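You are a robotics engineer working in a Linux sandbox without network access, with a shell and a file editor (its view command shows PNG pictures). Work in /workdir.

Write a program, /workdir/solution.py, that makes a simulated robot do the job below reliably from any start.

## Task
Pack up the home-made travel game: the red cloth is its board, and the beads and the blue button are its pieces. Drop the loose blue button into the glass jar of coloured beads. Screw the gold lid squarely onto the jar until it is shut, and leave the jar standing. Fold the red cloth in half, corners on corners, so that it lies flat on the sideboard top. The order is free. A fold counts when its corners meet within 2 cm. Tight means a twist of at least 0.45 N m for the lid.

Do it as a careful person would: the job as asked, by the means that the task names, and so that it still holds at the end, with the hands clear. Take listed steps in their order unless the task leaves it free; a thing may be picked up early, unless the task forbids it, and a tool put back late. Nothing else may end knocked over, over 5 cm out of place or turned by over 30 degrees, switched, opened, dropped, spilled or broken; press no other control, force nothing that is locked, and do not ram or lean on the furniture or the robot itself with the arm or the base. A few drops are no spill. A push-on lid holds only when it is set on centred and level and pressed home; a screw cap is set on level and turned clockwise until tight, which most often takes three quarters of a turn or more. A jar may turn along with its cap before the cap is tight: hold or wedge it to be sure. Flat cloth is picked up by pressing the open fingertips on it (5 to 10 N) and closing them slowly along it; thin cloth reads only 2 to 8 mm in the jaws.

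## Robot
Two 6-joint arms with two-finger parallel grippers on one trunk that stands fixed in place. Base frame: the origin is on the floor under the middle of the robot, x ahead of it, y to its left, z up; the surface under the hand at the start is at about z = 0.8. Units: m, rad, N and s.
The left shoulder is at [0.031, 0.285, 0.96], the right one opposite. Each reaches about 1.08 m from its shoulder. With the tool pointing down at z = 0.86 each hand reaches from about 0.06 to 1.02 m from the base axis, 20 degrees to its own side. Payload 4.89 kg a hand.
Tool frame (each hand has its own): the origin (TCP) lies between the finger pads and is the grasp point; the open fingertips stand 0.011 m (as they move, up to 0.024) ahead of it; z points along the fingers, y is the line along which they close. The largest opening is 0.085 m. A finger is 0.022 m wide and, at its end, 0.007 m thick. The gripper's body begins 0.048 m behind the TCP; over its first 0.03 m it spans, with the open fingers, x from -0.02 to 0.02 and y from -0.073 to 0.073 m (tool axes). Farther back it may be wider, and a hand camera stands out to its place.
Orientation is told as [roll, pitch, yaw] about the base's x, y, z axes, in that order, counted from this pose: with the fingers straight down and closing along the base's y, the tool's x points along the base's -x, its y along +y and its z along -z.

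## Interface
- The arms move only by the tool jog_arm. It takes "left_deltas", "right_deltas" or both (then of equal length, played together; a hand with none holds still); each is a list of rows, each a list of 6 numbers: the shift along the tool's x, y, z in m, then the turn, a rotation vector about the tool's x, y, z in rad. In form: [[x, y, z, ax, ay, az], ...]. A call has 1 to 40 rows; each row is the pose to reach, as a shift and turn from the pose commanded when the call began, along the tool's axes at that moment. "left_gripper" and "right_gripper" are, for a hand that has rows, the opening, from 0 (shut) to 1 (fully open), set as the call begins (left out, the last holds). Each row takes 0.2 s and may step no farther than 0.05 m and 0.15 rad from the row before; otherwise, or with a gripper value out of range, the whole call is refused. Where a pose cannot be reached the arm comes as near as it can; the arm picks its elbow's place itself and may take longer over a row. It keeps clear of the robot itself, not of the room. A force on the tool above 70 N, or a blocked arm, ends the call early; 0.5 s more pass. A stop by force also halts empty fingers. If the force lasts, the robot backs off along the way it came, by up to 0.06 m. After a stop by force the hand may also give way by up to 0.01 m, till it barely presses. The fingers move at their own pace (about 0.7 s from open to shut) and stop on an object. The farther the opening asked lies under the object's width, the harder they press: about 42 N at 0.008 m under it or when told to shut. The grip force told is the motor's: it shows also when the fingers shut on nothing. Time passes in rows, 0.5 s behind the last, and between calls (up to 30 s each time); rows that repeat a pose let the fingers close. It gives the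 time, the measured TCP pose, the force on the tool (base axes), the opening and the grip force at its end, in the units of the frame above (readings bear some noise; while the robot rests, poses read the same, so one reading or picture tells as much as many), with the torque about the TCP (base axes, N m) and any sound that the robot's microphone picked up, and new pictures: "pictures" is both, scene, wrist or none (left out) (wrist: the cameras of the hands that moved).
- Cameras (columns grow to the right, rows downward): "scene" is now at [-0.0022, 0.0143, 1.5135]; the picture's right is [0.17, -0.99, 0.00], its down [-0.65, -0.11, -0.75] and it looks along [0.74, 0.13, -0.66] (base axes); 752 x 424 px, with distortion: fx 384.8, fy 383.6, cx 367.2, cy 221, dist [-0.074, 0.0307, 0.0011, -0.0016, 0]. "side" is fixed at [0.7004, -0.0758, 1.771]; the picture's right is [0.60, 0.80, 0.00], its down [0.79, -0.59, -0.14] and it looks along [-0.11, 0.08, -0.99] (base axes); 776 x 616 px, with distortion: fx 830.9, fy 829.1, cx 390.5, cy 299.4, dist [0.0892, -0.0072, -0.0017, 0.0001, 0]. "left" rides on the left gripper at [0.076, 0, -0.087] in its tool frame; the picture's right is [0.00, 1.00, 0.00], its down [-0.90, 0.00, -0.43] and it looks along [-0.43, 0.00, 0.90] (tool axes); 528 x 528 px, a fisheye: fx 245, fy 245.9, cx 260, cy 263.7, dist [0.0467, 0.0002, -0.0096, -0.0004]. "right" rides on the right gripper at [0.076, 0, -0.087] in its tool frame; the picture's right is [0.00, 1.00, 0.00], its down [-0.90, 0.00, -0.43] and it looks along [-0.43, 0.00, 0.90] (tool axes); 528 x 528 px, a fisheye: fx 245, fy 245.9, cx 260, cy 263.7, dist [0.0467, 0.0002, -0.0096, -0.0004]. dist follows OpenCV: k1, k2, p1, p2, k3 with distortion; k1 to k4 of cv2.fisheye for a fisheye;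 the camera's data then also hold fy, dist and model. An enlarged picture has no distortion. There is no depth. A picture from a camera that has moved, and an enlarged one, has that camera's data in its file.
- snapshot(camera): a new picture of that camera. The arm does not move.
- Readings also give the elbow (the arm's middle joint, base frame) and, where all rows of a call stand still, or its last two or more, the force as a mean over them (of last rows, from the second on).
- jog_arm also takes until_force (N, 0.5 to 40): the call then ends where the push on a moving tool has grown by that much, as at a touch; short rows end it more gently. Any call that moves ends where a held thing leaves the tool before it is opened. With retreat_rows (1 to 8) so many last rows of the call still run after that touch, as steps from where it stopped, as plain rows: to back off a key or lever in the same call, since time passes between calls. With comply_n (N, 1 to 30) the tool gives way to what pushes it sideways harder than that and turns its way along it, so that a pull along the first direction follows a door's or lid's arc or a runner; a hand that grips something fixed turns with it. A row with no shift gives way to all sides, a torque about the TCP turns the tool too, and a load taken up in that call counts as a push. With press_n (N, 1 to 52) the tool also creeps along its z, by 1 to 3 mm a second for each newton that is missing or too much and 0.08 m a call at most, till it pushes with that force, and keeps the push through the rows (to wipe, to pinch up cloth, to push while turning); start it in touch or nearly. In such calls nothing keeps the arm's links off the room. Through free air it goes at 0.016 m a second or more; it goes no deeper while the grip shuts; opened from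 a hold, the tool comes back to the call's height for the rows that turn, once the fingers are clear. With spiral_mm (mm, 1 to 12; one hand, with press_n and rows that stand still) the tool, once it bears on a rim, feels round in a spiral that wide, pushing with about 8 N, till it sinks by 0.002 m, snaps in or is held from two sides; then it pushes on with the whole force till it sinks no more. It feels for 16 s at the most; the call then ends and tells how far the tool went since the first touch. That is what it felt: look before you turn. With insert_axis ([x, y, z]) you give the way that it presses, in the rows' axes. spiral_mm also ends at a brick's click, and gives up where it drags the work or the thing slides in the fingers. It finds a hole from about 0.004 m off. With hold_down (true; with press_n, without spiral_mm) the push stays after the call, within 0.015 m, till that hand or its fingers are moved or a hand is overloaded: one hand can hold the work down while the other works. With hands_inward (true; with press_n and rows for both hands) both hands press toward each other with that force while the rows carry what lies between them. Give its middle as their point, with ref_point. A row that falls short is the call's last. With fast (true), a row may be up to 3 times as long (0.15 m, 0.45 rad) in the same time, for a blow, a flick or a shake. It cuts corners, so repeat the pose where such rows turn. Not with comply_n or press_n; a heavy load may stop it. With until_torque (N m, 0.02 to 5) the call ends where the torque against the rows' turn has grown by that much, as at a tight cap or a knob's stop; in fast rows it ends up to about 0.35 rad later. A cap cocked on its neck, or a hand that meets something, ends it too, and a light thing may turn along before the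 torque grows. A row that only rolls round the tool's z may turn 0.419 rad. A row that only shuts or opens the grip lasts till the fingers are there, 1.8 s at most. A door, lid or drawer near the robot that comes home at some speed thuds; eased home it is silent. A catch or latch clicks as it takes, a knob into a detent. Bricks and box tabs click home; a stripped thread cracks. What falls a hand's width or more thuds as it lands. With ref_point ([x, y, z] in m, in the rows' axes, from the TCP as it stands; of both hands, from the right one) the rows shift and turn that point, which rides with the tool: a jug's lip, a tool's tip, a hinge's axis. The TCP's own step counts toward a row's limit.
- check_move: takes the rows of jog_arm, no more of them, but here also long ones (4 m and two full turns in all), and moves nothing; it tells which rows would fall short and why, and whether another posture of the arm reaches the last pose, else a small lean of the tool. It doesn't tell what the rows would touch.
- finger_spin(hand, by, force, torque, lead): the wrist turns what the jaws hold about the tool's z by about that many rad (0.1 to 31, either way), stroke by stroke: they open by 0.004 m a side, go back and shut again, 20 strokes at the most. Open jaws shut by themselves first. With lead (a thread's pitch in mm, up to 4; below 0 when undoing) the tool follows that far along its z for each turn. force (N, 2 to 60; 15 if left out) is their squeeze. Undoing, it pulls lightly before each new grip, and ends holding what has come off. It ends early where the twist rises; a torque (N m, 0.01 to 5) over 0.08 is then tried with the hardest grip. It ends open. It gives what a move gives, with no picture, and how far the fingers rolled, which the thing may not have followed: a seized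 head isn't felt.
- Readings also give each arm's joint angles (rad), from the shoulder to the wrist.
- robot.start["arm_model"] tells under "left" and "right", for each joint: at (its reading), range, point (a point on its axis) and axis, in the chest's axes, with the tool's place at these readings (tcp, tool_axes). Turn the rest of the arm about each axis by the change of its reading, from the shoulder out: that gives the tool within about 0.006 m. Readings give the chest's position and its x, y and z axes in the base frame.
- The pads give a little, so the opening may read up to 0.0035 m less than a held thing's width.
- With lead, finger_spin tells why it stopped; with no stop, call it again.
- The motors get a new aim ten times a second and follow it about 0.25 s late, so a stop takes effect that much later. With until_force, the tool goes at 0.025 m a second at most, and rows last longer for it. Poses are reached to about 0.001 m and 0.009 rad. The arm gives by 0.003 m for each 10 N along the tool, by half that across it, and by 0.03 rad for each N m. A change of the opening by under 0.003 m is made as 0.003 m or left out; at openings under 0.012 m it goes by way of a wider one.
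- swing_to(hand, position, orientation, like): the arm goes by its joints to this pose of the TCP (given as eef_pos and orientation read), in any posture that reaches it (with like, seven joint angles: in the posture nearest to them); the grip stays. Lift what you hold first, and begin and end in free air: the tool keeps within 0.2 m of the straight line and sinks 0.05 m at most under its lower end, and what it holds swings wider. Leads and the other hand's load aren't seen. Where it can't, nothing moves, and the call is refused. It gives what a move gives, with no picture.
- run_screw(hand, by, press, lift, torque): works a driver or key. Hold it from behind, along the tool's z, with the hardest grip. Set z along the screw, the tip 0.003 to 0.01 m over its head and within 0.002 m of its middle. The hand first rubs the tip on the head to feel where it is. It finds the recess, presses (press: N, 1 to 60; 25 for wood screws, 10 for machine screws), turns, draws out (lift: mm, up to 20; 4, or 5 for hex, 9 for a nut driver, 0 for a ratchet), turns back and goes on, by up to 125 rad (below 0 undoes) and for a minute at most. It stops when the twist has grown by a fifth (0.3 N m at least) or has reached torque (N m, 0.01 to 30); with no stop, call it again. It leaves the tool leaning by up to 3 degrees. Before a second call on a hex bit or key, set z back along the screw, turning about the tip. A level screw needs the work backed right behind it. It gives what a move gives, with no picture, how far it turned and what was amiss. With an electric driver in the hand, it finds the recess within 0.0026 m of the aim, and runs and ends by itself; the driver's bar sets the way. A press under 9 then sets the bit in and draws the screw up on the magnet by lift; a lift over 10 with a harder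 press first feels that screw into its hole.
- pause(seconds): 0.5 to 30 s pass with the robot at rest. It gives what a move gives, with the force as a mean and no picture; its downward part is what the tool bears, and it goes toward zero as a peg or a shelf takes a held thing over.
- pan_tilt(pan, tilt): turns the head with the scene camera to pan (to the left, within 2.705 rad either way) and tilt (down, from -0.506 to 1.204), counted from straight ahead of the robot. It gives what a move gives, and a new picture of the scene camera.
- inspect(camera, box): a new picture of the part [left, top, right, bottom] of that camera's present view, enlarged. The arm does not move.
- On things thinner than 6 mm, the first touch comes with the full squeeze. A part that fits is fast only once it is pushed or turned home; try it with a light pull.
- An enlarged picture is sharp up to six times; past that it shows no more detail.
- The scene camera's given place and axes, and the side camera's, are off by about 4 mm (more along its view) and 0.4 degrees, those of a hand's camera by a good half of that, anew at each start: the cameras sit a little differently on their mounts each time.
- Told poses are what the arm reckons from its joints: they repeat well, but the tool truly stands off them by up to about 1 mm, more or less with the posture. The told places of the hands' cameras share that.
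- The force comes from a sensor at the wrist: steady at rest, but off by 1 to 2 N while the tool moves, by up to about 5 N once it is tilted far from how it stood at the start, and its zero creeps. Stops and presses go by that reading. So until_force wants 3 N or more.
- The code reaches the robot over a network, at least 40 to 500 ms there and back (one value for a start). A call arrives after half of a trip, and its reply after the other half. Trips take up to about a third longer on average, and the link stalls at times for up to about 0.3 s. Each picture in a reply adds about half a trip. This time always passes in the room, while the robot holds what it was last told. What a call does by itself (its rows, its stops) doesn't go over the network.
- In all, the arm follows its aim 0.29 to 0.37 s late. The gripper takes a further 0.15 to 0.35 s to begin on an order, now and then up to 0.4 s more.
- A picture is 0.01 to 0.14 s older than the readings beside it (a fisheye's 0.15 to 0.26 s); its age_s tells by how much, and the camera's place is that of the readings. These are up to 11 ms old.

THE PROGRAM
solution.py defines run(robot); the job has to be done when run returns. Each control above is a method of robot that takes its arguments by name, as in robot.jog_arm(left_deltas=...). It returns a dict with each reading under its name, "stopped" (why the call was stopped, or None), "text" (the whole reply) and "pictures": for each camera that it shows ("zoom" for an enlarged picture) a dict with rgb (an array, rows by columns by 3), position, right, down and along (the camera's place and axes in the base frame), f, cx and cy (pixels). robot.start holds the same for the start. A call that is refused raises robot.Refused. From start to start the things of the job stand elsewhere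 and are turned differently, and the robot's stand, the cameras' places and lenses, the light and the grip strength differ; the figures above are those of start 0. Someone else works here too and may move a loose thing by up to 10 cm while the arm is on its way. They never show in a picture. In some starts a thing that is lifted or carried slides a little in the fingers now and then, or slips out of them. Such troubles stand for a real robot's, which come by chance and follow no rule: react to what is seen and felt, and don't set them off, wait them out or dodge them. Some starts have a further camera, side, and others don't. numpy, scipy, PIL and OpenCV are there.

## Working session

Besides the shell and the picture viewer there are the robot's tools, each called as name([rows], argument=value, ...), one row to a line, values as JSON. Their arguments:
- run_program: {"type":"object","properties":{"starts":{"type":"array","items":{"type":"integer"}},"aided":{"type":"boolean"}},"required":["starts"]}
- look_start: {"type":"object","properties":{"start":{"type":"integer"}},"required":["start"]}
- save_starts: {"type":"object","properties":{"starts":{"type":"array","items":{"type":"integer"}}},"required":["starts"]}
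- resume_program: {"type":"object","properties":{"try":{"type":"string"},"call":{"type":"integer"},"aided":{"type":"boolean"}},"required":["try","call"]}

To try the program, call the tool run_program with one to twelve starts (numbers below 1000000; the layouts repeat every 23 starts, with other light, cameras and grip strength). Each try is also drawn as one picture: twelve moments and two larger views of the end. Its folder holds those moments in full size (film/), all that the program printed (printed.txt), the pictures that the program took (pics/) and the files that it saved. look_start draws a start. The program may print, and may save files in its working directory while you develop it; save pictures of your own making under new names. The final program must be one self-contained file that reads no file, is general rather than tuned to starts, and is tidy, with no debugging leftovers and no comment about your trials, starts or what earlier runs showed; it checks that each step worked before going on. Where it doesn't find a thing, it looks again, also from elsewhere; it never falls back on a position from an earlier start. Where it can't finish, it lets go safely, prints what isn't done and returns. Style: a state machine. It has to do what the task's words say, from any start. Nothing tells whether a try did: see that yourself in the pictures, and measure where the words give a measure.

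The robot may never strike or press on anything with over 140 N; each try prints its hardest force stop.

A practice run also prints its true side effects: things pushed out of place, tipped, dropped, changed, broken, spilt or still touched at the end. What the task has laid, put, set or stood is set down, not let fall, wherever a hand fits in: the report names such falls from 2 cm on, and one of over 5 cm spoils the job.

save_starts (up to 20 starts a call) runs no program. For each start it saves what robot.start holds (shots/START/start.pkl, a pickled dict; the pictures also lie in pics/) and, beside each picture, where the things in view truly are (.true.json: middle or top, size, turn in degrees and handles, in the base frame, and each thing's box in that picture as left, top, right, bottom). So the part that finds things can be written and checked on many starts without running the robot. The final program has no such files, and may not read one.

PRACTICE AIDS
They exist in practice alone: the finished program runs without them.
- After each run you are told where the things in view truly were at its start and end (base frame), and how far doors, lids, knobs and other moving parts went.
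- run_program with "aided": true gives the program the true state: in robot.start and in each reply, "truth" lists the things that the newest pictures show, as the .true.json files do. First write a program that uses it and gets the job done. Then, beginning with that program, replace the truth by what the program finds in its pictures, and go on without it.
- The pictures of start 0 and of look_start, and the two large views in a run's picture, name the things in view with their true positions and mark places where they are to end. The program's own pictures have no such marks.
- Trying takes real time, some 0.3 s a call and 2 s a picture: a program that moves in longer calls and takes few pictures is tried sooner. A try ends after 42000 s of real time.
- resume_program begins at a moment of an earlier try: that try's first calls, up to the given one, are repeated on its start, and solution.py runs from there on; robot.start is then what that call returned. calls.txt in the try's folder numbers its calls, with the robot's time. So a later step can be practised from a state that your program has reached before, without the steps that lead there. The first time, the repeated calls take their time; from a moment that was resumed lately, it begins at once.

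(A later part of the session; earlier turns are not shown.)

```bash
cd /workdir && ls && md5sum solution.py dev/final_v1.py && wc -l src/*.py && cat dev/build.sh && cat src/c_job.py
```

```text
dev
log.txt
pics
runs
shots
solution.py
src
src_v1
start0
976505c32977ad0a69a8f3563dfc5624  solution.py
976505c32977ad0a69a8f3563dfc5624  dev/final_v1.py
  233 src/a_body.py
  378 src/b_eyes.py
  796 src/c_job.py
 1407 total
cd /workdir
cat src/a_body.py src/b_eyes.py src/c_job.py > dev/sol.py
if [ "$1" = final ]; then grep -v "print('DBG" dev/sol.py > solution.py; else cat dev/sol.py dev/wrap.py $1 > solution.py; fi
# ---------------------------------------------------------------- planning

AMPLE, TIGHT = 0.02, 0.008      # clearances: more is no better, less will not do
PINCH = 0.019                   # the opening with which the cloth is pinched
HEM = 0.0145                    # how far from its edge the cloth is pinched
CREEP = 0.011                   # how far the cloth slides toward its far edge as that is lifted
LIP = 0.02                      # how much of the pinched edge is left standing up, to be smoothed out
BENDS = 0.01                    # the length of cloth that goes into the fold and the pinched edge
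LID_SEATED = 0.1208             # the TCP's height over the table when the held lid is on the thread


def around(xy, reach):
    return xy - reach, xy + reach


def roomiest(options, clearance):
    """Of some (cost, option), the one with the most clearance for its cost; None if all are too tight."""
    best, best_score = None, -np.inf
    for cost, option in sorted(options, key=lambda pair: pair[0]):
        if AMPLE - cost <= best_score:
            break
        clear = min(AMPLE, clearance(option))
        if clear >= TIGHT and clear - cost > best_score:
            best, best_score = option, clear - cost
    return best


def best_grip(grip, places, solids, hands=tuple(SIDE)):
    """The (hand, twist, pitch) with which a thing can be gripped at all of some places, or None."""
    outline = hand_outline(grip.opening)
    options = [(0.0015 * (rank + abs(turn)) + 0.01 * max(np.linalg.norm(places - shoulder(hand)[:2], axis=1)),
                (hand, bearing(hand, places[0]) + turn, pitch))
               for hand, (rank, pitch), turn in product(hands, enumerate(grip.pitches), np.linspace(-2.6, 2.6, 21))]

    def clearance(option):
        poses = [pose for xy in places for pose in way_in(grip_pose(grip, xy, *option[1:]))]
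        return room(option[0], poses, outline, solids)

    return roomiest(options, clearance)


def low_way(hand, start, goal, floor, outline, solids):
    """Poses from start to goal that stay as near the height `floor` as things allow, or None."""
    ends = [room(hand, [pose], outline, solids) - 0.001 for pose in (start, goal)]
    first, last = (pose.raised(floor - pose.tcp[2]) for pose in (start, goal))
    sideways = unit(np.cross(UP, last.tcp - first.tcp))
    best, least = None, np.inf
    bends = product([(0.1,), (0.5,), (0.9,), (0.1, 0.9)], (-0.03, 0.03, -0.06, 0.06, -0.12, 0.12))
    for shares, swerve in [((), 0), *bends]:
        knots = [first, *(first.toward(last, share).shifted(swerve * sideways) for share in shares), last]
        poses = [a.toward(b, part) for a, b in zip(knots, knots[1:])
                 for part in np.linspace(0, 1, 2 + int(np.linalg.norm(b.tcp - a.tcp) / 0.018))[:-1]] + [last]
        gone = np.r_[0, np.cumsum(np.linalg.norm(np.diff([pose.tcp for pose in poses], axis=0), axis=1))]
        if 0.01 * gone[-1] >= least:
            continue
        needs = np.minimum(0.012, np.minimum(ends[0] + gone / 4, ends[1] + (gone[-1] - gone) / 4))
        lifts = [next((lift for lift in np.arange(0, 0.2, 0.01)
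                       if room(hand, [pose.raised(lift)], outline, solids) >= need), np.inf)
                 for pose, need in zip(poses, needs)]
        cost = 0.018 * sum(lifts) + 0.01 * gone[-1]
        if cost < least:
            least = cost
            best = [pose.raised(max(lifts[max(i - 1, 0):i + 2])) for i, pose in enumerate(poses)] + [goal]
    return best


def pressing_pose(xy, height, twist, pitch, toward):
    """The leaning pose in which the lowest edge of the shut fingertips lies on a point."""
    pose = Pose(np.zeros(3), twist).pitched(pitch, toward)
    tips = np.array(list(product((-0.011, 0.011), (-0.007, 0.007), [tip_reach(0)]))) @ pose.axes.T
    return pose._replace(tcp=over(xy, height) - tips[tips[:, 2] < tips[:, 2].min() + 0.001].mean(0))


def best_pull(grip, xy, solids):
    """The (hand, pose, shift) that slides a flat thing just far enough to be gripped, or None."""
    shut, options = hand_outline(0), []
    leans = [(0.35, 0), (0.6, 0), (0.8, 0), *product((0.6, 0.9), (-1.6, -1.05, 1.05, 1.6))]
    for away in np.linspace(-1.5, 1.5, 7):
        distance = next((distance + 0.012 for distance in np.arange(0.02, 0.21, 0.02)
                         if best_grip(grip, [xy - distance * heading(away)], solids)), None)
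        if distance is None:
            continue
        for hand, askew, (pitch, spin), short in product(SIDE, (0, -0.25, 0.25), leans, (0.002, 0.006)):
            pose = pressing_pose(xy - short * heading(away), grip.top, away + spin, pitch, away + askew)
            awkward = pitch + abs(away) + abs(askew) + abs(spin) + 20 * distance
            options.append((0.001 * awkward + 1.2 * short + 0.01 * np.linalg.norm(pose.tcp - shoulder(hand)),
                            (hand, pose, -distance * heading(away))))

    def clearance(option):
        hand, pose, pull = option
        track = np.array([over(xy + share * pull, 0) for share in np.linspace(0.25, 1, 7)])
        poses = way_in(pose) + [pose.shifted(share * pull) for share in (0.15, 0.3, 0.6)] + way_in(pose.shifted(pull))
        return min(room(hand, poses, shut, solids), gap(track, solids) - grip.radius) + 0.007

    return roomiest(options, clearance)


def holding_way(xy):
    """The holder's poses from the cruising height to the jar."""
    hold = holding_pose(xy)
    beside = hold.shifted(-0.08 * hold.axes[:2, 2]).raised(0.01)
    return [beside.raised(CRUISE - beside.tcp[2]), beside, beside.toward(hold, 0.5), hold]


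def holder_solids(xy):
    """The room that the holder's fingers, camera, body, wrist and forearm take at the jar."""
    pose = holding_pose(xy)
    back, arm = -unit(pose.axes[:2, 2]), arm_line(HOLDER, pose)
    solids = [Solid(xy + distance * back, (0, 0), radius, top) for distance, radius, top in
              ((0.06, 0.08, 0.08), (0.087, 0.024, 0.16), (0.16, 0.05, 0.13), (0.25, 0.1, 0.16))]
    if arm is not None:
        solids += [Solid(point[:2], (0, 0), 0.06, point[2] - TABLE + 0.06) for point in arm[1::2]]
    return solids


def looking_pose(hand, xy):
    twist = bearing(hand, xy)
    return Pose(over(xy, CRUISE - TABLE), twist).pitched(0.3, twist)


def mouth_pose(hand, xy):
    """The pose with the shut fingertips just over the open jar's mouth."""
    twist = bearing(hand, xy)
    return Pose(over(xy, 0.122), twist).pitched(0.25, twist).backed(tip_reach(0))


def tipping_way(xy):
    """The holder's poses that take the lid between two corners of the pads and swing it up and past its rim."""
    twist, way = holding_pose(xy).twist, []
    for height, pitch in ((0.0085, 0.85), (0.042, 0.85), (0.042, -1.2), (0.037, -1.2)):
        pose = Pose(over(xy, height), twist).pitched(pitch, twist)
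        way.append(pose._replace(tcp=pose.tcp - pose.axes @ [0.007, 0, tip_reach(0.061) - 0.004]))
    return way


def turning_pose(xy, height):
    """The turner's pose over the jar, wound back for a long clockwise turn."""
    return Pose(over(xy, height), bearing(TURNER, xy) + 2.2)


def corner_pose(cloth, hand, corner, inset, height, lean=0.0):
    """The pose, camera outward, with the shut fingertips over the cloth's side, `inset` along it from a corner."""
    twist = np.arctan2(*cloth.along[::-1]) - SIDE[hand] * np.pi / 2
    tips = Pose(over(corner + inset * cloth.along - 0.013 * cloth.outward(hand), height), twist).pitched(0.05, twist)
    return tips._replace(lean=tips.lean + lean * np.cross([*cloth.along, 0], UP)).backed(tip_reach(0))


def fold_way(cloth, hand):
    """An arch of poses from the pinch at a far corner to the near corner.

    The arch is high, since a shallow pull drags the cloth. On the way down the hand turns over
    with the cloth, so that the pinched edge comes to lie unrolled. A side that is too short has
    its corner tucked into a pleat, and is laid farther over.
    """
    tucked = np.interp(CLOTH[0] - cloth.length(hand), [0.01, 0.024], [0, 0.009])
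    start, end = cloth.far[hand] - HEM * cloth.along, cloth.near[hand] + (LIP + CREEP - tucked) * cloth.along
    rise, angles = 0.42 * np.linalg.norm(end - start), np.linspace(0, np.pi, 17)
    return [corner_pose(cloth, hand, start + share * (end - start), 0, 0.004 + 0.01 * share + rise * np.sin(angle),
                        np.interp(angle, [np.pi / 2, 2.3], [0, 0.9]))
            for angle, share in zip(angles, (1 - np.cos(angles)) / 2)]


def spread_way(cloth, board, hand):
    """Poses from the pinch at a near corner up till the cloth hangs free, and slantwise down to the board's place."""
    corner = board.near[hand] - np.clip((board.width - cloth.width) / 2, 0, 0.003) * board.outward(hand)
    slant = (0.14, 0.27, 0.7), (0.29, 0.27, 0.7), (0.25, 0.21, 0.7), (0.05, 0.015, 0), (HEM, 0.004, 0)
    return ([corner_pose(cloth, hand, cloth.near[hand], HEM, height) for height in (0.004, 0.04)]
            + [corner_pose(board, hand, corner, *place) for place in slant])


# ---------------------------------------------------------------- the job

JAR_OUT = "the jar stands where it can be held"
BUTTON_IN = "the button is in the jar"
LID_SHUT = "the lid is screwed shut"
FOLDED = "the cloth is folded"
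JAR_BACK = "the jar stands in its own place"
TRIES = 6


class Load(NamedTuple):
    """What a hand carries, the pose in which it was gripped and where it stood."""
    hand: str
    name: str
    pose: Pose
    xy: np.ndarray


class Job:
    """The state machine. A state is a method that gives the next one; a Setback leads to recover."""

    def __init__(self, robot):
        self.arms = Arms(robot)
        self.cloth = None
        self.board = None           # the cloth as it was when it last lay open
        self.places = {}            # of the round things that stand on the top
        self.fixtures = {}          # solids for the wall, the press and the drawer box
        self.jar_home = None
        self.load = None
        self.jar_held = False
        self.lid_on = False
        self.lid_upturned = False
        self.lid_turn = 0.0
        self.goal = None
        self.done = set()
        self.setbacks = []

    def run(self):
        state = self.find_board
        while state:
            print(f"{self.arms.reading['t']:.0f} s: {state.__name__}")
            try:
                state = state()
            except Setback as setback:
                print("   ", setback)
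                self.setbacks.append(self.goal)
                state = self.recover if self.setbacks.count(self.goal) <= TRIES else self.finish

    # ------------------------------------------------------------ shared steps

    def look_of(self, name):
        return SHUT_JAR if name == "jar" and self.lid_on else LOOKS[name]

    def solids(self, but=None):
        solids = [solid for group in self.fixtures.values() for solid in group]
        for name in self.places.keys() - {but}:
            size = GRIPS.get(name) or LOOKS[name]._replace(radius=0.041, top=0.099)
            solids.append(Solid(self.places[name], (0, 0), size.radius, size.top))
        if self.jar_held:
            solids += holder_solids(self.places["jar"])
        if FOLDED in self.done:
            corners = [*self.cloth.near.values(), *self.cloth.far.values()]
            solids.append(Solid(self.cloth.middle, np.ptp(corners, axis=0) / 2, 0, 0.015))
        return solids

    def place_of(self, name):
        if name not in self.places:
            raise Setback(f"the {name} has not been found")
        return self.places[name]

    def sight(self, view, name):
        """Update a thing's place from a view; tells whether the view shows it."""
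        look, expected = self.look_of(name), self.places[name]
        xy, fit = fit_round(view, look, expected)
        if np.linalg.norm(xy - expected) < 0.003:
            fit += 0.2                              # glare or shade may hide a part of the outline
        if fit < 0.7:
            others = [fit_round(view, look, guess) for guess in guess_round([view], look, around(expected, 0.14))]
            xy, fit = max([(xy, fit), *others], key=lambda pair: pair[1])
        if fit >= 0.55:
            self.places[name] = xy
        return fit >= 0.55

    def confirm(self, hand, name, within=0.008):
        """Look with a hand: the thing has to be where it is thought to be. Gives its exact place."""
        expected, view = self.place_of(name), self.arms.look(hand)
        if name not in [thing for thing in self.places if self.sight(view, thing)]:
            raise Setback(f"the {name} is not to be seen where it was")
        off = np.linalg.norm(self.places[name] - expected)
        if off > within:
            raise Setback(f"the {name} is {100 * off:.1f} cm from where it was")
        return self.places[name]

    def make_way_for(self, hand):
        if not self.jar_held:
            self.arms.park(OTHER[hand])

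    def holds(self, hand, name):
        least, most = GRIPS[name].widths
        return least < self.arms.width(hand) < most

    def pick(self, name, choice):
        """Close in on a thing, looking at it on the way, and grip it."""
        if choice is None:
            raise Setback(f"there is no room to grip the {name}")
        (hand, twist, pitch), arms, grip = choice, self.arms, GRIPS[name]
        self.make_way_for(hand)
        arms.travel({hand: grip_pose(grip, self.places[name], twist, pitch).backed(0.1)}, grip.opening)
        higher = grip.on_cloth * (self.cloth.distance(self.places[name]) < grip.radius + 0.01)
        for distance in (0.04, 0.004 if name == "button" else 0.0):
            pose = grip_pose(grip, self.confirm(hand, name), twist, pitch).raised(higher)
            arms.move({hand: [pose.backed(distance)]}, step=0.01, rest=1, until_force=8)
        if name == "button":
            arms.lower_to_touch(hand, 0.012)
            arms.move({hand: [arms.pose(hand).raised(grip.tips)]})
        arms.stay([hand], opening=0)
        if not self.holds(hand, name):
            raise Setback(f"the jaws read {1000 * arms.width(hand):.1f} mm, which is not the {name}")
        self.load = Load(hand, name, arms.pose(hand), self.places.pop(name))

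    def carry(self, goal):
        """Carry the load to a pose, no higher over the top than need be."""
        (hand, name, gripped, xy), arms = self.load, self.arms
        outline = np.vstack([hand_outline(arms.width(hand)),
                             (standing_outline(GRIPS[name], xy) - gripped.tcp) @ gripped.axes])
        way = low_way(hand, arms.pose(hand), goal, gripped.tcp[2] + CARRYING, outline, self.solids())
< truncated lines 316-516 >
..., plane(around(jar, 0.034), 0, 0.001, 0.042))
            print('DBG blue', np.sum(seen & (blue > 0.17)))
            if np.sum(seen & (blue > 0.17)) >= 30:
                return self.achieved()
        raise Setback("the button is not to be seen in the jar")

    # ------------------------------------------------------------ states: lid

    def upright_lid_grip(self, xy):
        solids = self.solids(but="lid") + holder_solids(self.place_of("jar"))
        return best_grip(GRIPS["lid"]._replace(pitches=(0.0,)), [xy], solids, [TURNER])

    def room_for_lid(self, xy):
        """Whether the lid could be taken at a place in the way that it has to be taken next."""
        if self.cloth.distance(xy) < 0.045:
            return False
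        if not self.lid_upturned:
            return self.upright_lid_grip(xy) is not None
        first, *_, last = tipping_way(xy)
        poses = [first.backed(0.08), *way_in(first), first.toward(last, 0.5), *way_in(last)]
        return room(HOLDER, poses, hand_outline(WIDE), self.solids(but="lid")) >= TIGHT

    def bring_lid(self):
        """Where there is no room for the grip that the lid needs next, lay it where there is."""
        if self.lid_on:
            return self.hold_jar
        cloth, grip, lid, solids = self.cloth, GRIPS["lid"], self.place_of("lid"), self.solids(but="lid")
        if not self.room_for_lid(lid):
            spots = [cloth.middle + ahead * cloth.along + aside * cloth.outward("left")
                     for ahead, aside in product(np.arange(-0.08, 0.2, 0.02), np.arange(-0.14, 0.19, 0.04))]
            spot = roomiest([(0.02 * np.linalg.norm(xy - lid), xy) for xy in spots],
                            lambda xy: self.room_for_lid(xy) * (gap(standing_outline(grip, xy), solids) - 0.02))
            if spot is None:
                raise Setback("there is no free spot for the lid")
            self.pick("lid", best_grip(grip, [lid, spot], solids))
            self.put(spot)
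        return self.turn_lid_over if self.lid_upturned else self.hold_jar

    def turn_lid_over(self):
        """Stand the upturned lid on its rim, leaning so far that it settles the right way up."""
        arms = self.arms
        self.make_way_for(HOLDER)
        arms.travel({HOLDER: looking_pose(HOLDER, self.places["lid"])}, WIDE)
        way = tipping_way(self.confirm(HOLDER, "lid"))
        arms.travel({HOLDER: way[0].backed(0.08)})
        arms.move({HOLDER: way[:1]}, step=0.01, until_force=8)
        arms.stay([HOLDER], opening=0)
        if not self.holds(HOLDER, "lid"):
            raise Setback("the fingers have missed the lid")
        arms.move({HOLDER: way[1:]}, step=0.01)
        arms.lower_to_touch(HOLDER, 0.012, force=3)
        arms.stay([HOLDER], rows=5, opening=WIDE)
        self.lid_upturned = False
        return self.survey

    def hold_jar(self):
        """Grip the jar's body from the side, while the turner's camera watches from above."""
        arms, jar = self.arms, self.place_of("jar")
        way = holding_way(jar)
        if room(HOLDER, way, hand_outline(WIDE), self.solids(but="jar")) < TIGHT / 2:
            self.done.discard(JAR_OUT)
            raise Setback("there is no room to hold the jar where it stands")
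        self.make_way_for(HOLDER)
        arms.travel({HOLDER: way[0]}, WIDE)
        arms.move({HOLDER: [way[1].raised(0.03)]})
        arms.move({HOLDER: [way[1]]}, step=0.01, until_force=8)
        arms.travel({TURNER: turning_pose(jar, 0.17)}, WIDE)
        arms.move({HOLDER: holding_way(self.confirm(TURNER, "jar"))[1:]}, step=0.01, until_force=6)
        self.jar_held = True
        arms.stay([HOLDER], opening=0)
        if not 0.066 < arms.width(HOLDER) < 0.075:
            raise Setback("the holder has not got the jar")
        self.confirm(TURNER, "jar")
        return self.screw_lid if self.lid_on else self.pick_lid

    def pick_lid(self):
        self.pick("lid", self.upright_lid_grip(self.place_of("lid")))
        return self.seat_lid

    def lid_in_fingers(self):
        """The height of the held lid's top over the turner's TCP, as the turner's camera shows it."""
        tcp = self.arms.pose(TURNER).tcp
        look = LOOKS["lid"]._replace(top=tcp[2] - TABLE - 0.0065)
        return disc_height(self.arms.look(TURNER), look, tcp[:2]) - tcp[2]

    def seat_lid(self):
        """Centre the lid over the mouth and let it feel its way onto the thread."""
        arms, gripped = self.arms, self.lid_in_fingers()
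        self.carry(turning_pose(self.places["jar"], LID_SEATED + 0.028))
        arms.lower_to_touch(TURNER, 0.04, force=3)
        for feeling in ({"press_n": 4}, {"press_n": 8, "spiral_mm": 6}):
            if not self.holds(TURNER, "lid"):
                raise Setback("the lid has left the fingers")
            arms.stay([TURNER], rows=5, **feeling)
            slide = self.lid_in_fingers() - gripped
            proud = arms.pose(TURNER).tcp[2] + slide - TABLE - LID_SEATED
            print('DBG lid', round(gripped, 4), round(slide, 4), round(proud, 4))
            if not -0.006 < slide < 0.009 or proud > 0.013:
                break
            if abs(proud) < 0.0035:
                self.load, self.lid_on = None, True
                return self.screw_lid
        self.lid_upturned = abs(slide) < 0.003 and 0.006 < proud < 0.013
        arms.move({TURNER: [arms.pose(TURNER).raised(0.028)]}, step=0.01)
        raise Setback("the lid seems to be upside down" if self.lid_upturned else "the lid is not on the thread")

    def screw_lid(self):
        """Turn the lid clockwise, with a fresh grip for each stroke, until it is snug."""
        arms, jar = self.arms, self.places["jar"]
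        height, snug = LID_SEATED, False
        for _ in range(4):
            start = turning_pose(jar, height)
            arms.stay([TURNER], opening=0.07)
            arms.follow({TURNER: [start.raised(arms.pose(TURNER).tcp[2] - start.tcp[2])]})
            arms.move({TURNER: [start]}, step=0.005, until_force=6)
            arms.stay([TURNER], opening=0)
            for _ in range(5):
                if not self.holds(TURNER, "lid"):
                    raise Setback("the turner has not got the lid")
                snug = snug or arms.jog({TURNER: np.outer([1, 2, 3, 4, 5, 6, 7, 8, 8], [0, 0, 0, 0, 0, 0.1])},
                                        press_n=6, until_torque=0.25)
            self.lid_turn += start.twist - arms.pose(TURNER).twist
            if snug:
                return self.tighten_lid if self.lid_turn > 2.0 else self.free_lid
            height = arms.pose(TURNER).tcp[2] - TABLE
        raise Setback("the lid does not get snug")

    def free_lid(self):
        """A lid that binds this early is cocked: turn it back until it lies loose on the neck."""
        pose = self.arms.pose(TURNER)
        self.arms.follow({TURNER: [pose._replace(twist=pose.twist + self.lid_turn + 0.4)]})
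        self.lid_turn = 0.0
        raise Setback("the lid was not square on the thread")

    def tighten_lid(self):
        """Turn on in small steps until the lid is well past tight, then let go and look at it."""
        arms = self.arms
        for _ in range(30):
            arms.jog({TURNER: [[0, 0, 0, 0, 0, 0.025]] * 2})
            if arms.twisting(TURNER) > 0.65:
                break
        print(f"    {arms.twisting(TURNER):.2f} N m after {self.lid_turn / 2 / np.pi:.2f} turns")
        if arms.twisting(TURNER) < 0.55:
            raise Setback("the lid is not tight")
        arms.stay([TURNER], opening=0.07)
        arms.move({TURNER: [arms.pose(TURNER).raised(0.06)]}, step=0.02, rest=1)
        self.confirm(TURNER, "jar")
        arms.park(TURNER)
        self.release_jar()
        return self.achieved()

    # ------------------------------------------------------------ states: cloth

    def see_cloth(self):
        cloth = find_cloth([self.arms.look(hand) for hand in SIDE], around(self.cloth.middle, 0.25))
        if cloth is None:
            raise Setback("the cloth is not to be seen")
        return cloth

    def hover_over_cloth(self):
        self.arms.travel({hand: fold_way(self.board, hand)[6].raised(0.02) for hand in SIDE}, PINCH)
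        self.note_cloth(self.see_cloth())
        print('DBG cloth', self.cloth)

    def pinches(self, hand, least=0.0):
        return least < self.arms.width(hand) < 0.009 and self.arms.squeeze(hand) > 1.5

    def pinch(self, ways, inward):
        """Pinch up a pleat where each hand's way begins. A hand that gets none tries again farther in."""
        arms = self.arms
        if min(room(hand, way, hand_outline(PINCH), self.solids()) for hand, way in ways.items()) <= 0:
            self.done.discard(JAR_OUT)
            raise Setback("there is no room to handle the cloth")
        empty = list(SIDE)
        for deeper in (0.0, 0.005, 0.01):
            poses = {hand: ways[hand][0].shifted(deeper * inward) for hand in empty}
            arms.move({hand: [pose.raised(0.015)] for hand, pose in poses.items()}, opening=PINCH)
            arms.move({hand: [pose.raised(0.003)] for hand, pose in poses.items()})
            arms.stay(empty, rows=5, press_n=8)
            arms.stay(empty, opening=0, press_n=8)
            empty = [hand for hand in SIDE if not self.pinches(hand, 0.0012)]
            if not empty:
                return
        raise Setback("a corner of the cloth does not come up")

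    def unpinch(self):
        """Press the pleats down and part the fingers, which draws the corners flat."""
        self.arms.stay(SIDE, rows=5, press_n=6)
        self.arms.stay(SIDE, rows=5, opening=PINCH + 0.005, press_n=6)

    def carry_corners(self, ways, stretch, fallback=-1):
        """Take the corners along a stretch of their ways. If one is lost, the other is laid back (-1) or on (1)."""
        arms = self.arms
        if arms.follow({hand: way[stretch] for hand, way in ways.items()}, rest=1) or not all(map(self.pinches, SIDE)):
            reached = np.argmin([np.linalg.norm(pose.tcp - arms.pose("left").tcp) for pose in ways["left"]])
            arms.move({hand: way[reached::fallback] for hand, way in ways.items()}, rest=1)
            self.unpinch()
            raise Setback("a corner of the cloth has left the fingers")

    def inspect_cloth(self):
        self.hover_over_cloth()
        return self.fold_cloth if self.cloth.shortfall() < 0.03 else self.spread_cloth

    def spread_cloth(self):
        """Let the rumpled cloth hang from its near corners, and draw it out on its place."""
        ways = {hand: spread_way(self.cloth, self.board, hand) for hand in SIDE}
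        self.pinch(ways, self.cloth.along)
        self.carry_corners(ways, slice(1, None), fallback=1)
        self.unpinch()
        self.hover_over_cloth()
        if self.cloth.shortfall() > 0.065:
            raise Setback("the cloth does not lie open")
        return self.fold_cloth

    def fold_cloth(self):
        """Carry the far corners over, and lay them on the near ones where those are seen to lie."""
        arms, cloth = self.arms, self.cloth
        ways = {hand: fold_way(cloth, hand) for hand in SIDE}
        self.pinch(ways, -cloth.along)
        self.carry_corners(ways, slice(1, 4))
        self.carry_corners(ways, slice(4, 9))
        near = self.see_cloth().near
        print('DBG near', near)
        self.cloth = Cloth(near, {hand: cloth.far[hand] + near[hand] - cloth.near[hand] for hand in SIDE})
        for hand, way in ways.items():
            change = near[hand] - cloth.near[hand] - CREEP * cloth.along
            way[9:] = [pose.shifted(min(1, step / 4) * change) for step, pose in enumerate(way[9:], 1)]
        self.carry_corners(ways, slice(9, None))
        arms.move({hand: [way[-1].raised(0.004)] for hand, way in ways.items()}, opening=0.025, rest=3)
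        arms.move({hand: [way[-1].raised(0.008).backed(0.04)] for hand, way in ways.items()}, step=0.01)
        return self.smooth_corners

    def smooth_corners(self):
        """Stroke the upper corners outward with the shut fingertips, and press them flat."""
        arms, cloth = self.arms, self.cloth
        for end in (LIP - 0.009, LIP - 0.021):
            arms.move({hand: [corner_pose(cloth, hand, cloth.near[hand], end + inset, height)
                              for inset, height in ((0.029, 0.03), (0.022, 0.012), (0, 0.005))]
                       for hand in SIDE}, step=0.01, rest=1, opening=0)
            arms.stay(SIDE, rows=10, press_n=6)
            arms.move({hand: [arms.pose(hand).raised(0.03)] for hand in SIDE})
        return self.check_fold

    def check_fold(self):
        """Corners that miss each other show as an outline that is longer or wider than half the cloth."""
        spread = self.cloth
        self.arms.move({hand: [fold_way(spread, hand)[8].shifted(-0.06 * spread.along)] for hand in SIDE}, rest=1)
        self.cloth = cloth = self.see_cloth()
        print('DBG folded', cloth, [np.linalg.norm(cloth.far[h] - cloth.near[h]) for h in SIDE])
        miss = max(cloth.width - spread.width,
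                   *(abs(2 * cloth.length(hand) + BENDS - spread.length(hand)) for hand in SIDE))
        if miss > 0.02:
            raise Setback(f"the corners miss each other by about {100 * miss:.1f} cm")
        return self.achieved()

    # ------------------------------------------------------------ states: setbacks and the end

    def let_go(self):
        """Set down what is carried, open both hands and draw them clear, whatever else fails."""
        for step in (self.put_load_back, self.lower_load, self.open_and_rise, self.release_jar):
            try:
                step()
            except Setback as setback:
                print("   ", setback)

    def put_load_back(self):
        if self.load and self.holds(self.load.hand, self.load.name):
            self.put(self.load.xy)

    def lower_load(self):
        load, self.load = self.load, None
        if load and self.holds(load.hand, load.name):
            self.arms.lower_to_touch(load.hand, self.arms.pose(load.hand).tcp[2] - load.pose.tcp[2] + 0.005)

    def open_and_rise(self):
        arms = self.arms
        for hand in [TURNER] if self.jar_held else SIDE:
            if 0 < arms.width(hand) < WIDE - 0.003:
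                arms.stay([hand], opening=arms.width(hand) + 0.012)
            if arms.pose(hand).tcp[2] < CRUISE - 0.005:
                arms.follow({hand: [arms.pose(hand).overhead()]}, step=0.02)
        if self.jar_held:
            arms.park(TURNER)

    def recover(self):
        self.let_go()
        return self.survey if self.cloth else self.find_board

    def finish(self):
        self.let_go()
        try:
            self.arms.park(*SIDE)
        except Setback as setback:
            print("   ", setback)
        for goal in (BUTTON_IN, LID_SHUT, FOLDED, JAR_BACK):
            print("done:" if goal in self.done else "NOT done:", goal)


def run(robot):
    Job(robot).run()
```

```bash
cd /workdir && sed -n 314,520p src/c_job.py
```

```text
    def release_jar(self):
        if self.jar_held:
            self.arms.stay([HOLDER], opening=WIDE)
            self.jar_held = False
            self.arms.move({HOLDER: holding_way(self.places["jar"])[1::-1]}, step=0.025)

    # ------------------------------------------------------------ states: looking and choosing

    def find_board(self):
        """Find the cloth, around which the game lies."""
        arms, area = self.arms, (np.array([0.3, -0.7]), np.array([1.1, 0.7]))
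        self.cloth = find_cloth([View(arms.robot.start["pictures"]["scene"])], area, 0.004)
        for pan in (0.0, 0.5, -0.5):
            if self.cloth is None:
                arms.park(*SIDE)
                picture = arms.robot.pan_tilt(pan=pan, tilt=0.8)["pictures"]["scene"]
                self.cloth = find_cloth([View(picture)], area, 0.004)
        if self.cloth is None:
            print("    the red cloth is not to be seen")
        return self.survey if self.cloth else self.finish

    def survey(self):
        """Look the top over with both hands, from other places after each setback."""
        arms, middle = self.arms, self.cloth.middle
        elsewhere = heading(2.4 * len(self.setbacks)) - heading(0)
        stand = middle + 0.05 * self.cloth.along * (FOLDED in self.done) + 0.03 * elsewhere
        by_hand = []
        for ahead, left, twist in ((-0.04, 0.14, 0.0), (0.06, 0.1, 1.4), (0.13, 0.07, 0.0), (0.06, 0.1, -1.4)):
            arms.travel({hand: Pose(over(stand + [ahead, left + 0.17 * (side - 1)], 0.27),
                                    side * twist + 0.3 * elsewhere[1]).pitched(0.2, 0)
                         for hand, side in SIDE.items()}, WIDE)
            by_hand += [(hand, arms.look(hand)) for hand in SIDE]
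        views = [view for _, view in by_hand]
        area = stand + [-0.21, -0.55], stand + [0.38, 0.5]
        self.note_round_things(views, area)
        if self.goal is None:
            errors = mount_errors(by_hand, {LOOKS[name]: xy for name, xy in self.places.items()})
            arms.mounts = {hand: arms.mounts[hand] + errors[hand] for hand in SIDE}
            self.note_round_things([view.remount(arms.mounts[hand]) for hand, view in by_hand], area)
        for _ in range(2):
            if self.goal == LID_SHUT and ("jar" if self.lid_on else "lid") not in self.places:
                self.lid_on = not self.lid_on       # it may have fallen onto the jar, or off it
                self.note_round_things(views, area)
        self.note_fixtures(views, area)
        self.note_cloth(find_cloth(views, around(middle, 0.28), 0.002) or self.cloth)
        unseen = {*LOOKS, "box", "press", "wall"} - {*self.places, *self.fixtures}
        if unseen and self.goal is None and len(self.setbacks) < 2:
            raise Setback(f"not seen yet: {', '.join(sorted(unseen))}")
        return self.choose

    def note_round_things(self, views, area):
        away = {"button": BUTTON_IN in self.done, "lid": self.lid_on}
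        found = {name: find_round(views, self.look_of(name), area) for name in LOOKS if not away.get(name)}
        self.places = {name: xy for name, xy in self.places.items() if name not in GRIPS}
        self.places.update({name: xy for name, xy in found.items() if xy is not None})

    def note_cloth(self, cloth):
        self.cloth = cloth
        if self.board is None or cloth.shortfall() < 0.012:
            self.board = cloth

    def note_fixtures(self, views, area):
        box, control = find_drawer_box(views, area), find_control_box(views, area)
        edge = find_back_edge(views, (area[0] + [0.3, 0.3], area[1] + [0.1, -0.2]))
        if box is not None:
            knobs = [Solid(box + [-0.075, y], (0, 0), 0.007, 0.093, 0.017) for y in (-0.051, 0.051)]
            self.fixtures.setdefault("box", [Solid(box, np.divide(DRAWER_BOX[:2], 2), 0, DRAWER_BOX[2]), *knobs])
        if control is not None:
            self.fixtures.setdefault("press", [Solid(control, (0.085, 0.07), 0.008, CONTROL_BOX[2]),
                                               Solid(control + [0.07, 0.24], (0.17, 0.16), 0, 0.135),
                                               Solid(control + [0.14, 0.236], (0.05, 0.152), 0, 0.29),
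                                               Solid(control + [0.035, 0.236], (0.06, 0.152), 0, 0.39)])
        if edge is not None:
            self.fixtures.setdefault("wall", [Solid(np.array([edge + 0.53, 0]), (0.5, 2), 0, 2)])

    def choose(self):
        """Go on with the first part of the job that is neither done nor given up."""
        for goal, state in ((JAR_OUT, self.bring_jar), (BUTTON_IN, self.pick_button), (LID_SHUT, self.bring_lid),
                            (FOLDED, self.inspect_cloth), (JAR_BACK, self.return_jar)):
            possible = goal in (JAR_OUT, FOLDED) or JAR_OUT in self.done
            if possible and goal not in self.done and self.setbacks.count(goal) < TRIES:
                self.goal = goal
                return state
        return self.finish

    def achieved(self):
        self.done.add(self.goal)
        return self.choose

    # ------------------------------------------------------------ states: jar

    def bring_jar(self):
        """Stand the jar beside the cloth, with room for both hands and for the fold."""
        cloth, grip, jar, solids = self.cloth, GRIPS["jar"], self.place_of("jar"), self.solids(but="jar")
        small = [solid for solid in solids if solid.top < 0.03]

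        def clearance(xy):
            outline, standing = standing_outline(grip, xy), [Solid(xy, (0, 0), grip.radius, grip.top)]
            return min(gap(outline, solids) - 0.02, gap(outline, small) - 0.03,
                       room(HOLDER, holding_way(xy), hand_outline(WIDE), solids),
                       room(TURNER, way_in(turning_pose(xy, LID_SEATED)), hand_outline(WIDE), solids),
                       *(room(hand, fold_way(cloth, hand), hand_outline(PINCH), standing) for hand in SIDE))

        spot = roomiest([(0.03 * (abs(ahead + 0.04) + aside) + 0.003 * (hand == HOLDER),
                          cloth.middle + ahead * cloth.along + aside * cloth.outward(hand))
                         for hand, ahead, aside in product(SIDE, np.arange(-0.12, 0.13, 0.02), (0.17, 0.19, 0.23))],
                        clearance)
        if spot is None:
            raise Setback("there is no free spot for the jar")
        self.pick("jar", best_grip(grip, [jar, spot], solids))
        if self.jar_home is None:
            self.jar_home = self.load.xy
        self.put(spot)
        return self.achieved()

    def return_jar(self):
        """Stand the jar where it stood, a little to the free side if that is a cramped place."""
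        grip, jar, solids = GRIPS["jar"], self.place_of("jar"), self.solids(but="jar")
        spot = roomiest([(distance / 2, self.jar_home + distance * heading(angle))
                         for distance, angle in product((0, 0.01, 0.02), np.arange(8) * np.pi / 4)],
                        lambda xy: gap(standing_outline(grip, xy), solids) / 2 + 0.002)
        if spot is None:
            raise Setback("the jar's place is taken")
        self.pick("jar", best_grip(grip, [spot, jar], solids))
        self.put(spot)
        if np.linalg.norm(self.places["jar"] - self.jar_home) > 0.03:
            raise Setback("the jar stands beside its place")
        return self.achieved()

    # ------------------------------------------------------------ states: button

    def pick_button(self):
        if "button" not in self.places or np.linalg.norm(self.places["button"] - self.place_of("jar")) < 0.04:
            self.places.pop("button", None)
            return self.check_button
        choice = best_grip(GRIPS["button"], [self.places["button"]], self.solids(but="button"))
        if choice is None:
            return self.draw_button_out
        self.pick("button", choice)
        return self.drop_button

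    def draw_button_out(self):
        """Slide the button out of a cramped place, under the tips of the leaning fingers."""
        arms, button = self.arms, self.places["button"]
        choice = best_pull(GRIPS["button"], button, self.solids(but="button"))
        if choice is None:
            raise Setback("the button lies where the hands can't get at it")
        hand, pose, pull = choice
        self.make_way_for(hand)
        arms.travel({hand: pose.backed(0.1)}, 0)
        pose = pose.shifted(self.confirm(hand, "button") - button)
        arms.move({hand: [pose.raised(0.005)]}, step=0.01, until_force=6)
        arms.lower_to_touch(hand, 0.012, force=3)
        pressed = arms.pose(hand).raised(-0.001)
        arms.move({hand: [pressed, pressed.shifted(pull), pressed.shifted(pull).raised(0.02)]}, step=0.008)
        self.places["button"] = button + pull
        arms.travel({hand: looking_pose(hand, button + pull)})
        self.confirm(hand, "button", within=0.08)
        return self.pick_button

    def drop_button(self):
        """Let the button go just inside the jar's mouth."""
        arms, hand = self.arms, self.load.hand
        mouth = mouth_pose(hand, self.place_of("jar"))
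        self.carry(mouth.raised(0.025).shifted(0.02 * heading(mouth.twist)))
        mouth = mouth_pose(hand, self.confirm(hand, "jar"))
        arms.move({hand: [mouth]}, step=0.02)
        if arms.lower_to_touch(hand, 0.018) or not self.holds(hand, "button"):
            arms.move({hand: [mouth.raised(0.025)]}, step=0.02)
            raise Setback("the button did not get into the jar's mouth")
        self.load = None
        arms.stay([hand], rows=3, opening=0.027)
        arms.move({hand: [mouth.raised(0.025)]}, step=0.02)
        return self.check_button

    def check_button(self):
        """Peer into the jar from one side after the other: the button has to lie on the beads."""
        arms, jar = self.arms, self.place_of("jar")
        hand = min(SIDE, key=lambda hand: np.linalg.norm(arms.pose(hand).tcp[:2] - jar))
        mouth = mouth_pose(hand, jar).raised(0.025)
        self.make_way_for(hand)
        for twist in mouth.twist + np.array([1.6, 0, -1.6]):
            arms.move({hand: [mouth._replace(twist=twist).shifted(0.06 * heading(twist))]}, opening=0.027, rest=1)
            blue, seen = arms.look(hand).sample("blue", plane(around(jar, 0.034), 0, 0.001, 0.042))
            print('DBG blue', np.sum(seen & (blue > 0.17)))
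            if np.sum(seen & (blue > 0.17)) >= 30:
                return self.achieved()
        raise Setback("the button is not to be seen in the jar")

    # ------------------------------------------------------------ states: lid

    def upright_lid_grip(self, xy):
        solids = self.solids(but="lid") + holder_solids(self.place_of("jar"))
        return best_grip(GRIPS["lid"]._replace(pitches=(0.0,)), [xy], solids, [TURNER])

    def room_for_lid(self, xy):
        """Whether the lid could be taken at a place in the way that it has to be taken next."""
        if self.cloth.distance(xy) < 0.045:
            return False
        if not self.lid_upturned:
            return self.upright_lid_grip(xy) is not None
        first, *_, last = tipping_way(xy)
        poses = [first.backed(0.08), *way_in(first), first.toward(last, 0.5), *way_in(last)]
        return room(HOLDER, poses, hand_outline(WIDE), self.solids(but="lid")) >= TIGHT

    def bring_lid(self):
        """Where there is no room for the grip that the lid needs next, lay it where there is."""
```

```bash
cd /workdir && cat src/a_body.py
```

```text
"""Pack up the travel game: button into the jar, lid screwed shut, cloth folded in half.

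The jar is carried to a free spot beside the cloth, where one hand can hold it while the
other screws the lid on and where it is out of the way of the fold. Then it goes back.
Everything is found with the hands' cameras. Lengths are in m, angles in rad.
"""
from itertools import product
from typing import NamedTuple

import cv2
import numpy as np
from scipy.spatial.transform import Rotation

TABLE = 0.8
CRUISE = 1.0            # a TCP this high passes over all loose things
CARRYING = 0.025        # a load this high stays off the top even if it slides in the fingers
UP = np.array([0.0, 0.0, 1.0])
FINGERS_DOWN = np.diag([-1.0, 1.0, -1.0])
SIDE = {"left": 1, "right": -1}
OTHER = {"left": "right", "right": "left"}
HOLDER, TURNER = "right", "left"
WIDE = 0.085            # the largest opening


class Setback(Exception):
    """A step did not have the result that it should have."""


# ---------------------------------------------------------------- the things

class Round(NamedTuple):
    """How a round thing looks: a disc with a side, or a thin ring (side 0)."""
    colour: str
    contrast: float
    radius: float
    top: float
    side: float
    share: float        # so much of its outline has to show, at least


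class Grip(NamedTuple):
    """How a thing is gripped from above, and the room that it takes."""
    opening: float      # before the grip
    widths: tuple       # what the jaws read when they hold it
    height: float       # of the grip's middle over the table
    tips: float         # of the fingertips over the table
    on_cloth: float     # so much higher on the cloth, which the fingers would catch
    pitches: tuple      # leans of the tool that will do, the best one first
    radius: float
    top: float


LOOKS = {
    "jar": Round("gold", 0.03, 0.0295, 0.092, 0.0, 0.45),
    "lid": Round("gold", 0.10, 0.0305, 0.015, 0.015, 0.62),
    "button": Round("blue", 0.18, 0.0095, 0.004, 0.004, 0.35),
    "pen pot": Round("dark", 0.12, 0.039, 0.095, 0.0, 0.45),
}
SHUT_JAR = LOOKS["lid"]._replace(top=0.112, side=0.02, share=0.72)
GRIPS = {
    "jar": Grip(WIDE, (0.051, 0.064), 0.104, 0.093, 0.0, (0.2, 0.35, 0.0, 0.5, 0.65), 0.036, 0.112),
    "lid": Grip(WIDE, (0.058, 0.064), 0.009, 0.003, 0.005, (0.0, 0.15, 0.3, 0.45), 0.0305, 0.015),
    "button": Grip(0.036, (0.018, 0.024), 0.002, 0.001, 0.0, (0.0,), 0.011, 0.004),
}
DRAWER_BOX = (0.13, 0.206, 0.129)
CONTROL_BOX = (0.16, 0.14, 0.085)
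CLOTH = (0.25, 0.17)


# ---------------------------------------------------------------- poses and room

def rotation(vector):
    return cv2.Rodrigues(np.asarray(vector, float))[0]


def unit(vector):
    return vector / (np.linalg.norm(vector) + 1e-12)


def heading(angle):
    return np.array([np.cos(angle), np.sin(angle)])


def wrapped(angle):
    return (angle + np.pi) % (2 * np.pi) - np.pi


def over(xy, height):
    return np.array([xy[0], xy[1], TABLE + height])


def shoulder(hand):
    return np.array([0.06, 0.42 * SIDE[hand], 0.96])


def bearing(hand, place):
    """The twist of the tool over a place that leaves the wrist the most play either way."""
    x, y = place[:2] - shoulder(hand)[:2]
    return np.arctan2(y, x) + 0.2 * SIDE[hand]


def tip_reach(opening):
    """How far the fingertips stand ahead of the TCP."""
    return np.interp(opening, [0.022, 0.04, 0.06, 0.085], [0.0238, 0.0221, 0.0187, 0.011])


class Pose(NamedTuple):
    """A tool pose: fingers down, twisted about the vertical, then leant by a rotation vector."""
    tcp: np.ndarray
    twist: float
    lean: np.ndarray = np.zeros(3)

    @property
    def axes(self):
        return rotation(self.lean) @ rotation(self.twist * UP) @ FINGERS_DOWN

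    def pitched(self, pitch, toward):
        return self._replace(lean=pitch * np.array([np.sin(toward), -np.cos(toward), 0.0]))

    def shifted(self, xy):
        return self._replace(tcp=self.tcp + [xy[0], xy[1], 0.0])

    def raised(self, height):
        return self._replace(tcp=self.tcp + height * UP)

    def backed(self, distance):
        return self._replace(tcp=self.tcp - distance * self.axes[:, 2])

    def overhead(self):
        """Drawn back along the fingers as far as the cruising height."""
        rise = max(0.0, CRUISE - self.tcp[2])
        back = self.backed(rise)
        return back.raised(self.tcp[2] + rise - back.tcp[2])

    def toward(self, other, share):
        return Pose(*(a + (b - a) * share for a, b in zip(self, other)))


def parking_pose(hand):
    return Pose(np.array([0.33, 0.28 * SIDE[hand], 1.1]), 0.0)


def grip_pose(grip, xy, twist, pitch):
    """The pose in which the shut fingers hold a thing that stands at xy."""
    beyond = (grip.height - grip.tips - 0.011 * abs(np.sin(pitch))) / np.cos(pitch)
    pose = Pose(over(xy, grip.height), twist).pitched(pitch, twist)
    return pose.backed(tip_reach(np.mean(grip.widths)) - beyond)


def holding_pose(xy):
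    """The pose that holds the jar from the side, with the camera on top and the wrist raised."""
    pitch = np.radians(76)
    x, y = xy - shoulder(HOLDER)[:2]
    toward = np.arctan2(y, x) + np.arccos(min(1, (0.127 + 0.2423 * np.sin(pitch)) / np.hypot(x, y)))
    return Pose(over(xy - 0.008 * heading(toward), 0.036), toward - np.pi).pitched(pitch, toward)


def hand_outline(opening):
    """Points on the hand's edges in the tool frame: finger, links, body, plug and camera."""
    half, tip, spread = opening / 2, tip_reach(opening), opening / WIDE
    finger = [(0.011, half, tip), (0.011, half + 0.007, tip), (0.011, half + 0.014, tip - 0.007),
              (0.011, half + 0.014, tip - 0.04), (0.014, half + 0.033, tip - 0.047),
              (0.019, 0.067, -0.066 - 0.02 * spread), (0.019, 0.067, -0.08 - 0.02 * spread),
              (0.02, 0.035, -0.095), (0.02, 0.035, -0.15), (0.038, 0.012, -0.15), (0.036, 0.012, -0.095),
              (0.02, 0.02, -0.065), (0.02, half + 0.012, tip - 0.042)]
    plug = [(-0.036, 0.015, -0.086), (-0.053, 0.015, -0.086), (-0.053, 0.015, -0.123)]
    camera = [(0.038, 0.006, -0.125), (0.064, 0.013, -0.096), (0.087, 0.013, -0.085),
              (0.098, 0.013, -0.108), (0.075, 0.013, -0.119)]
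    edges = [edge for line in (finger, np.multiply(finger, [-1, 1, 1]), plug, camera) for edge in zip(line, line[1:])]
    points = np.vstack([np.linspace(a, b, 2 + int(np.linalg.norm(np.subtract(a, b)) / 0.007)) for a, b in edges])
    return np.vstack([points, points * [1, -1, 1]])


def arm_line(hand, pose):
    """Points along the middle of the forearm and the wrist; None if the pose is out of reach."""
    upper, fore, side, base = 0.425, 0.392, SIDE[hand], shoulder(hand)
    along = pose.axes[:, 2]
    wrist = pose.tcp - 0.2423 * along
    x, y, _ = wrist - base
    ahead = np.r_[heading(np.arctan2(y, x) + side * np.arcsin(0.127 / max(np.hypot(x, y), 0.13))), 0]
    inward = side * np.cross(ahead, UP)
    knuckle = wrist - 0.1 * unit(side * np.cross(inward, along))
    cuff = knuckle - 0.127 * inward
    span = np.linalg.norm(cuff - base)
    if not 0.2 < span < upper + fore - 0.01 or abs(pose.twist - bearing(hand, wrist)) > 2.8:
        return None
    rise = (np.arcsin((cuff[2] - base[2]) / span)
            + np.arccos((upper ** 2 + span ** 2 - fore ** 2) / (2 * upper * span)))
    elbow = base + upper * (np.cos(rise) * ahead + np.sin(rise) * UP)
    return np.vstack([np.linspace(elbow, cuff, 12), cuff - 0.025 * inward, knuckle, wrist])


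class Solid(NamedTuple):
    """Something in the way: a rectangle, grown by a radius, between two heights over the table."""
    xy: np.ndarray
    half: tuple
    radius: float
    top: float
    foot: float = -1.0


def gap(points, solids):
    """The least distance between some points and some solids."""
    least = 1.0
    for solid in solids:
        aside = np.hypot(*np.maximum(abs(points[:, :2] - solid.xy) - solid.half, 0).T) - solid.radius
        heights = points[:, 2] - TABLE
        least = min(least, np.hypot(aside.clip(0), heights - heights.clip(solid.foot, solid.top)).min())
    return least


def room(hand, poses, outline, solids):
    """The least clearance of hand and arm in some poses; 0 or less if they touch or can't reach."""
    least, solids = 1.0, [*solids, Solid(parking_pose(OTHER[hand]).tcp[:2], (0, 0), 0.09, 1)]
    for pose in poses:
        arm = arm_line(hand, pose)
        if arm is None or least <= 0:
            return -1.0
        least = min(least, gap(arm, solids) - 0.055, gap(pose.tcp + outline @ pose.axes.T, solids))
    return least


def way_in(pose):
    """Poses on the way down to a pose from the cruising height, and the one that lifts a load off it."""
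    return [pose.toward(pose.overhead(), share) for share in (0, 0.15, 0.3, 0.6, 1)] + [pose.raised(CARRYING + 0.01)]


def standing_outline(grip, xy):
    """Points on the surface of a thing that stands at xy."""
    return np.array([over(xy + grip.radius * heading(angle), height)
                     for angle in np.arange(16) * np.pi / 8 for height in (0, grip.top)])
```

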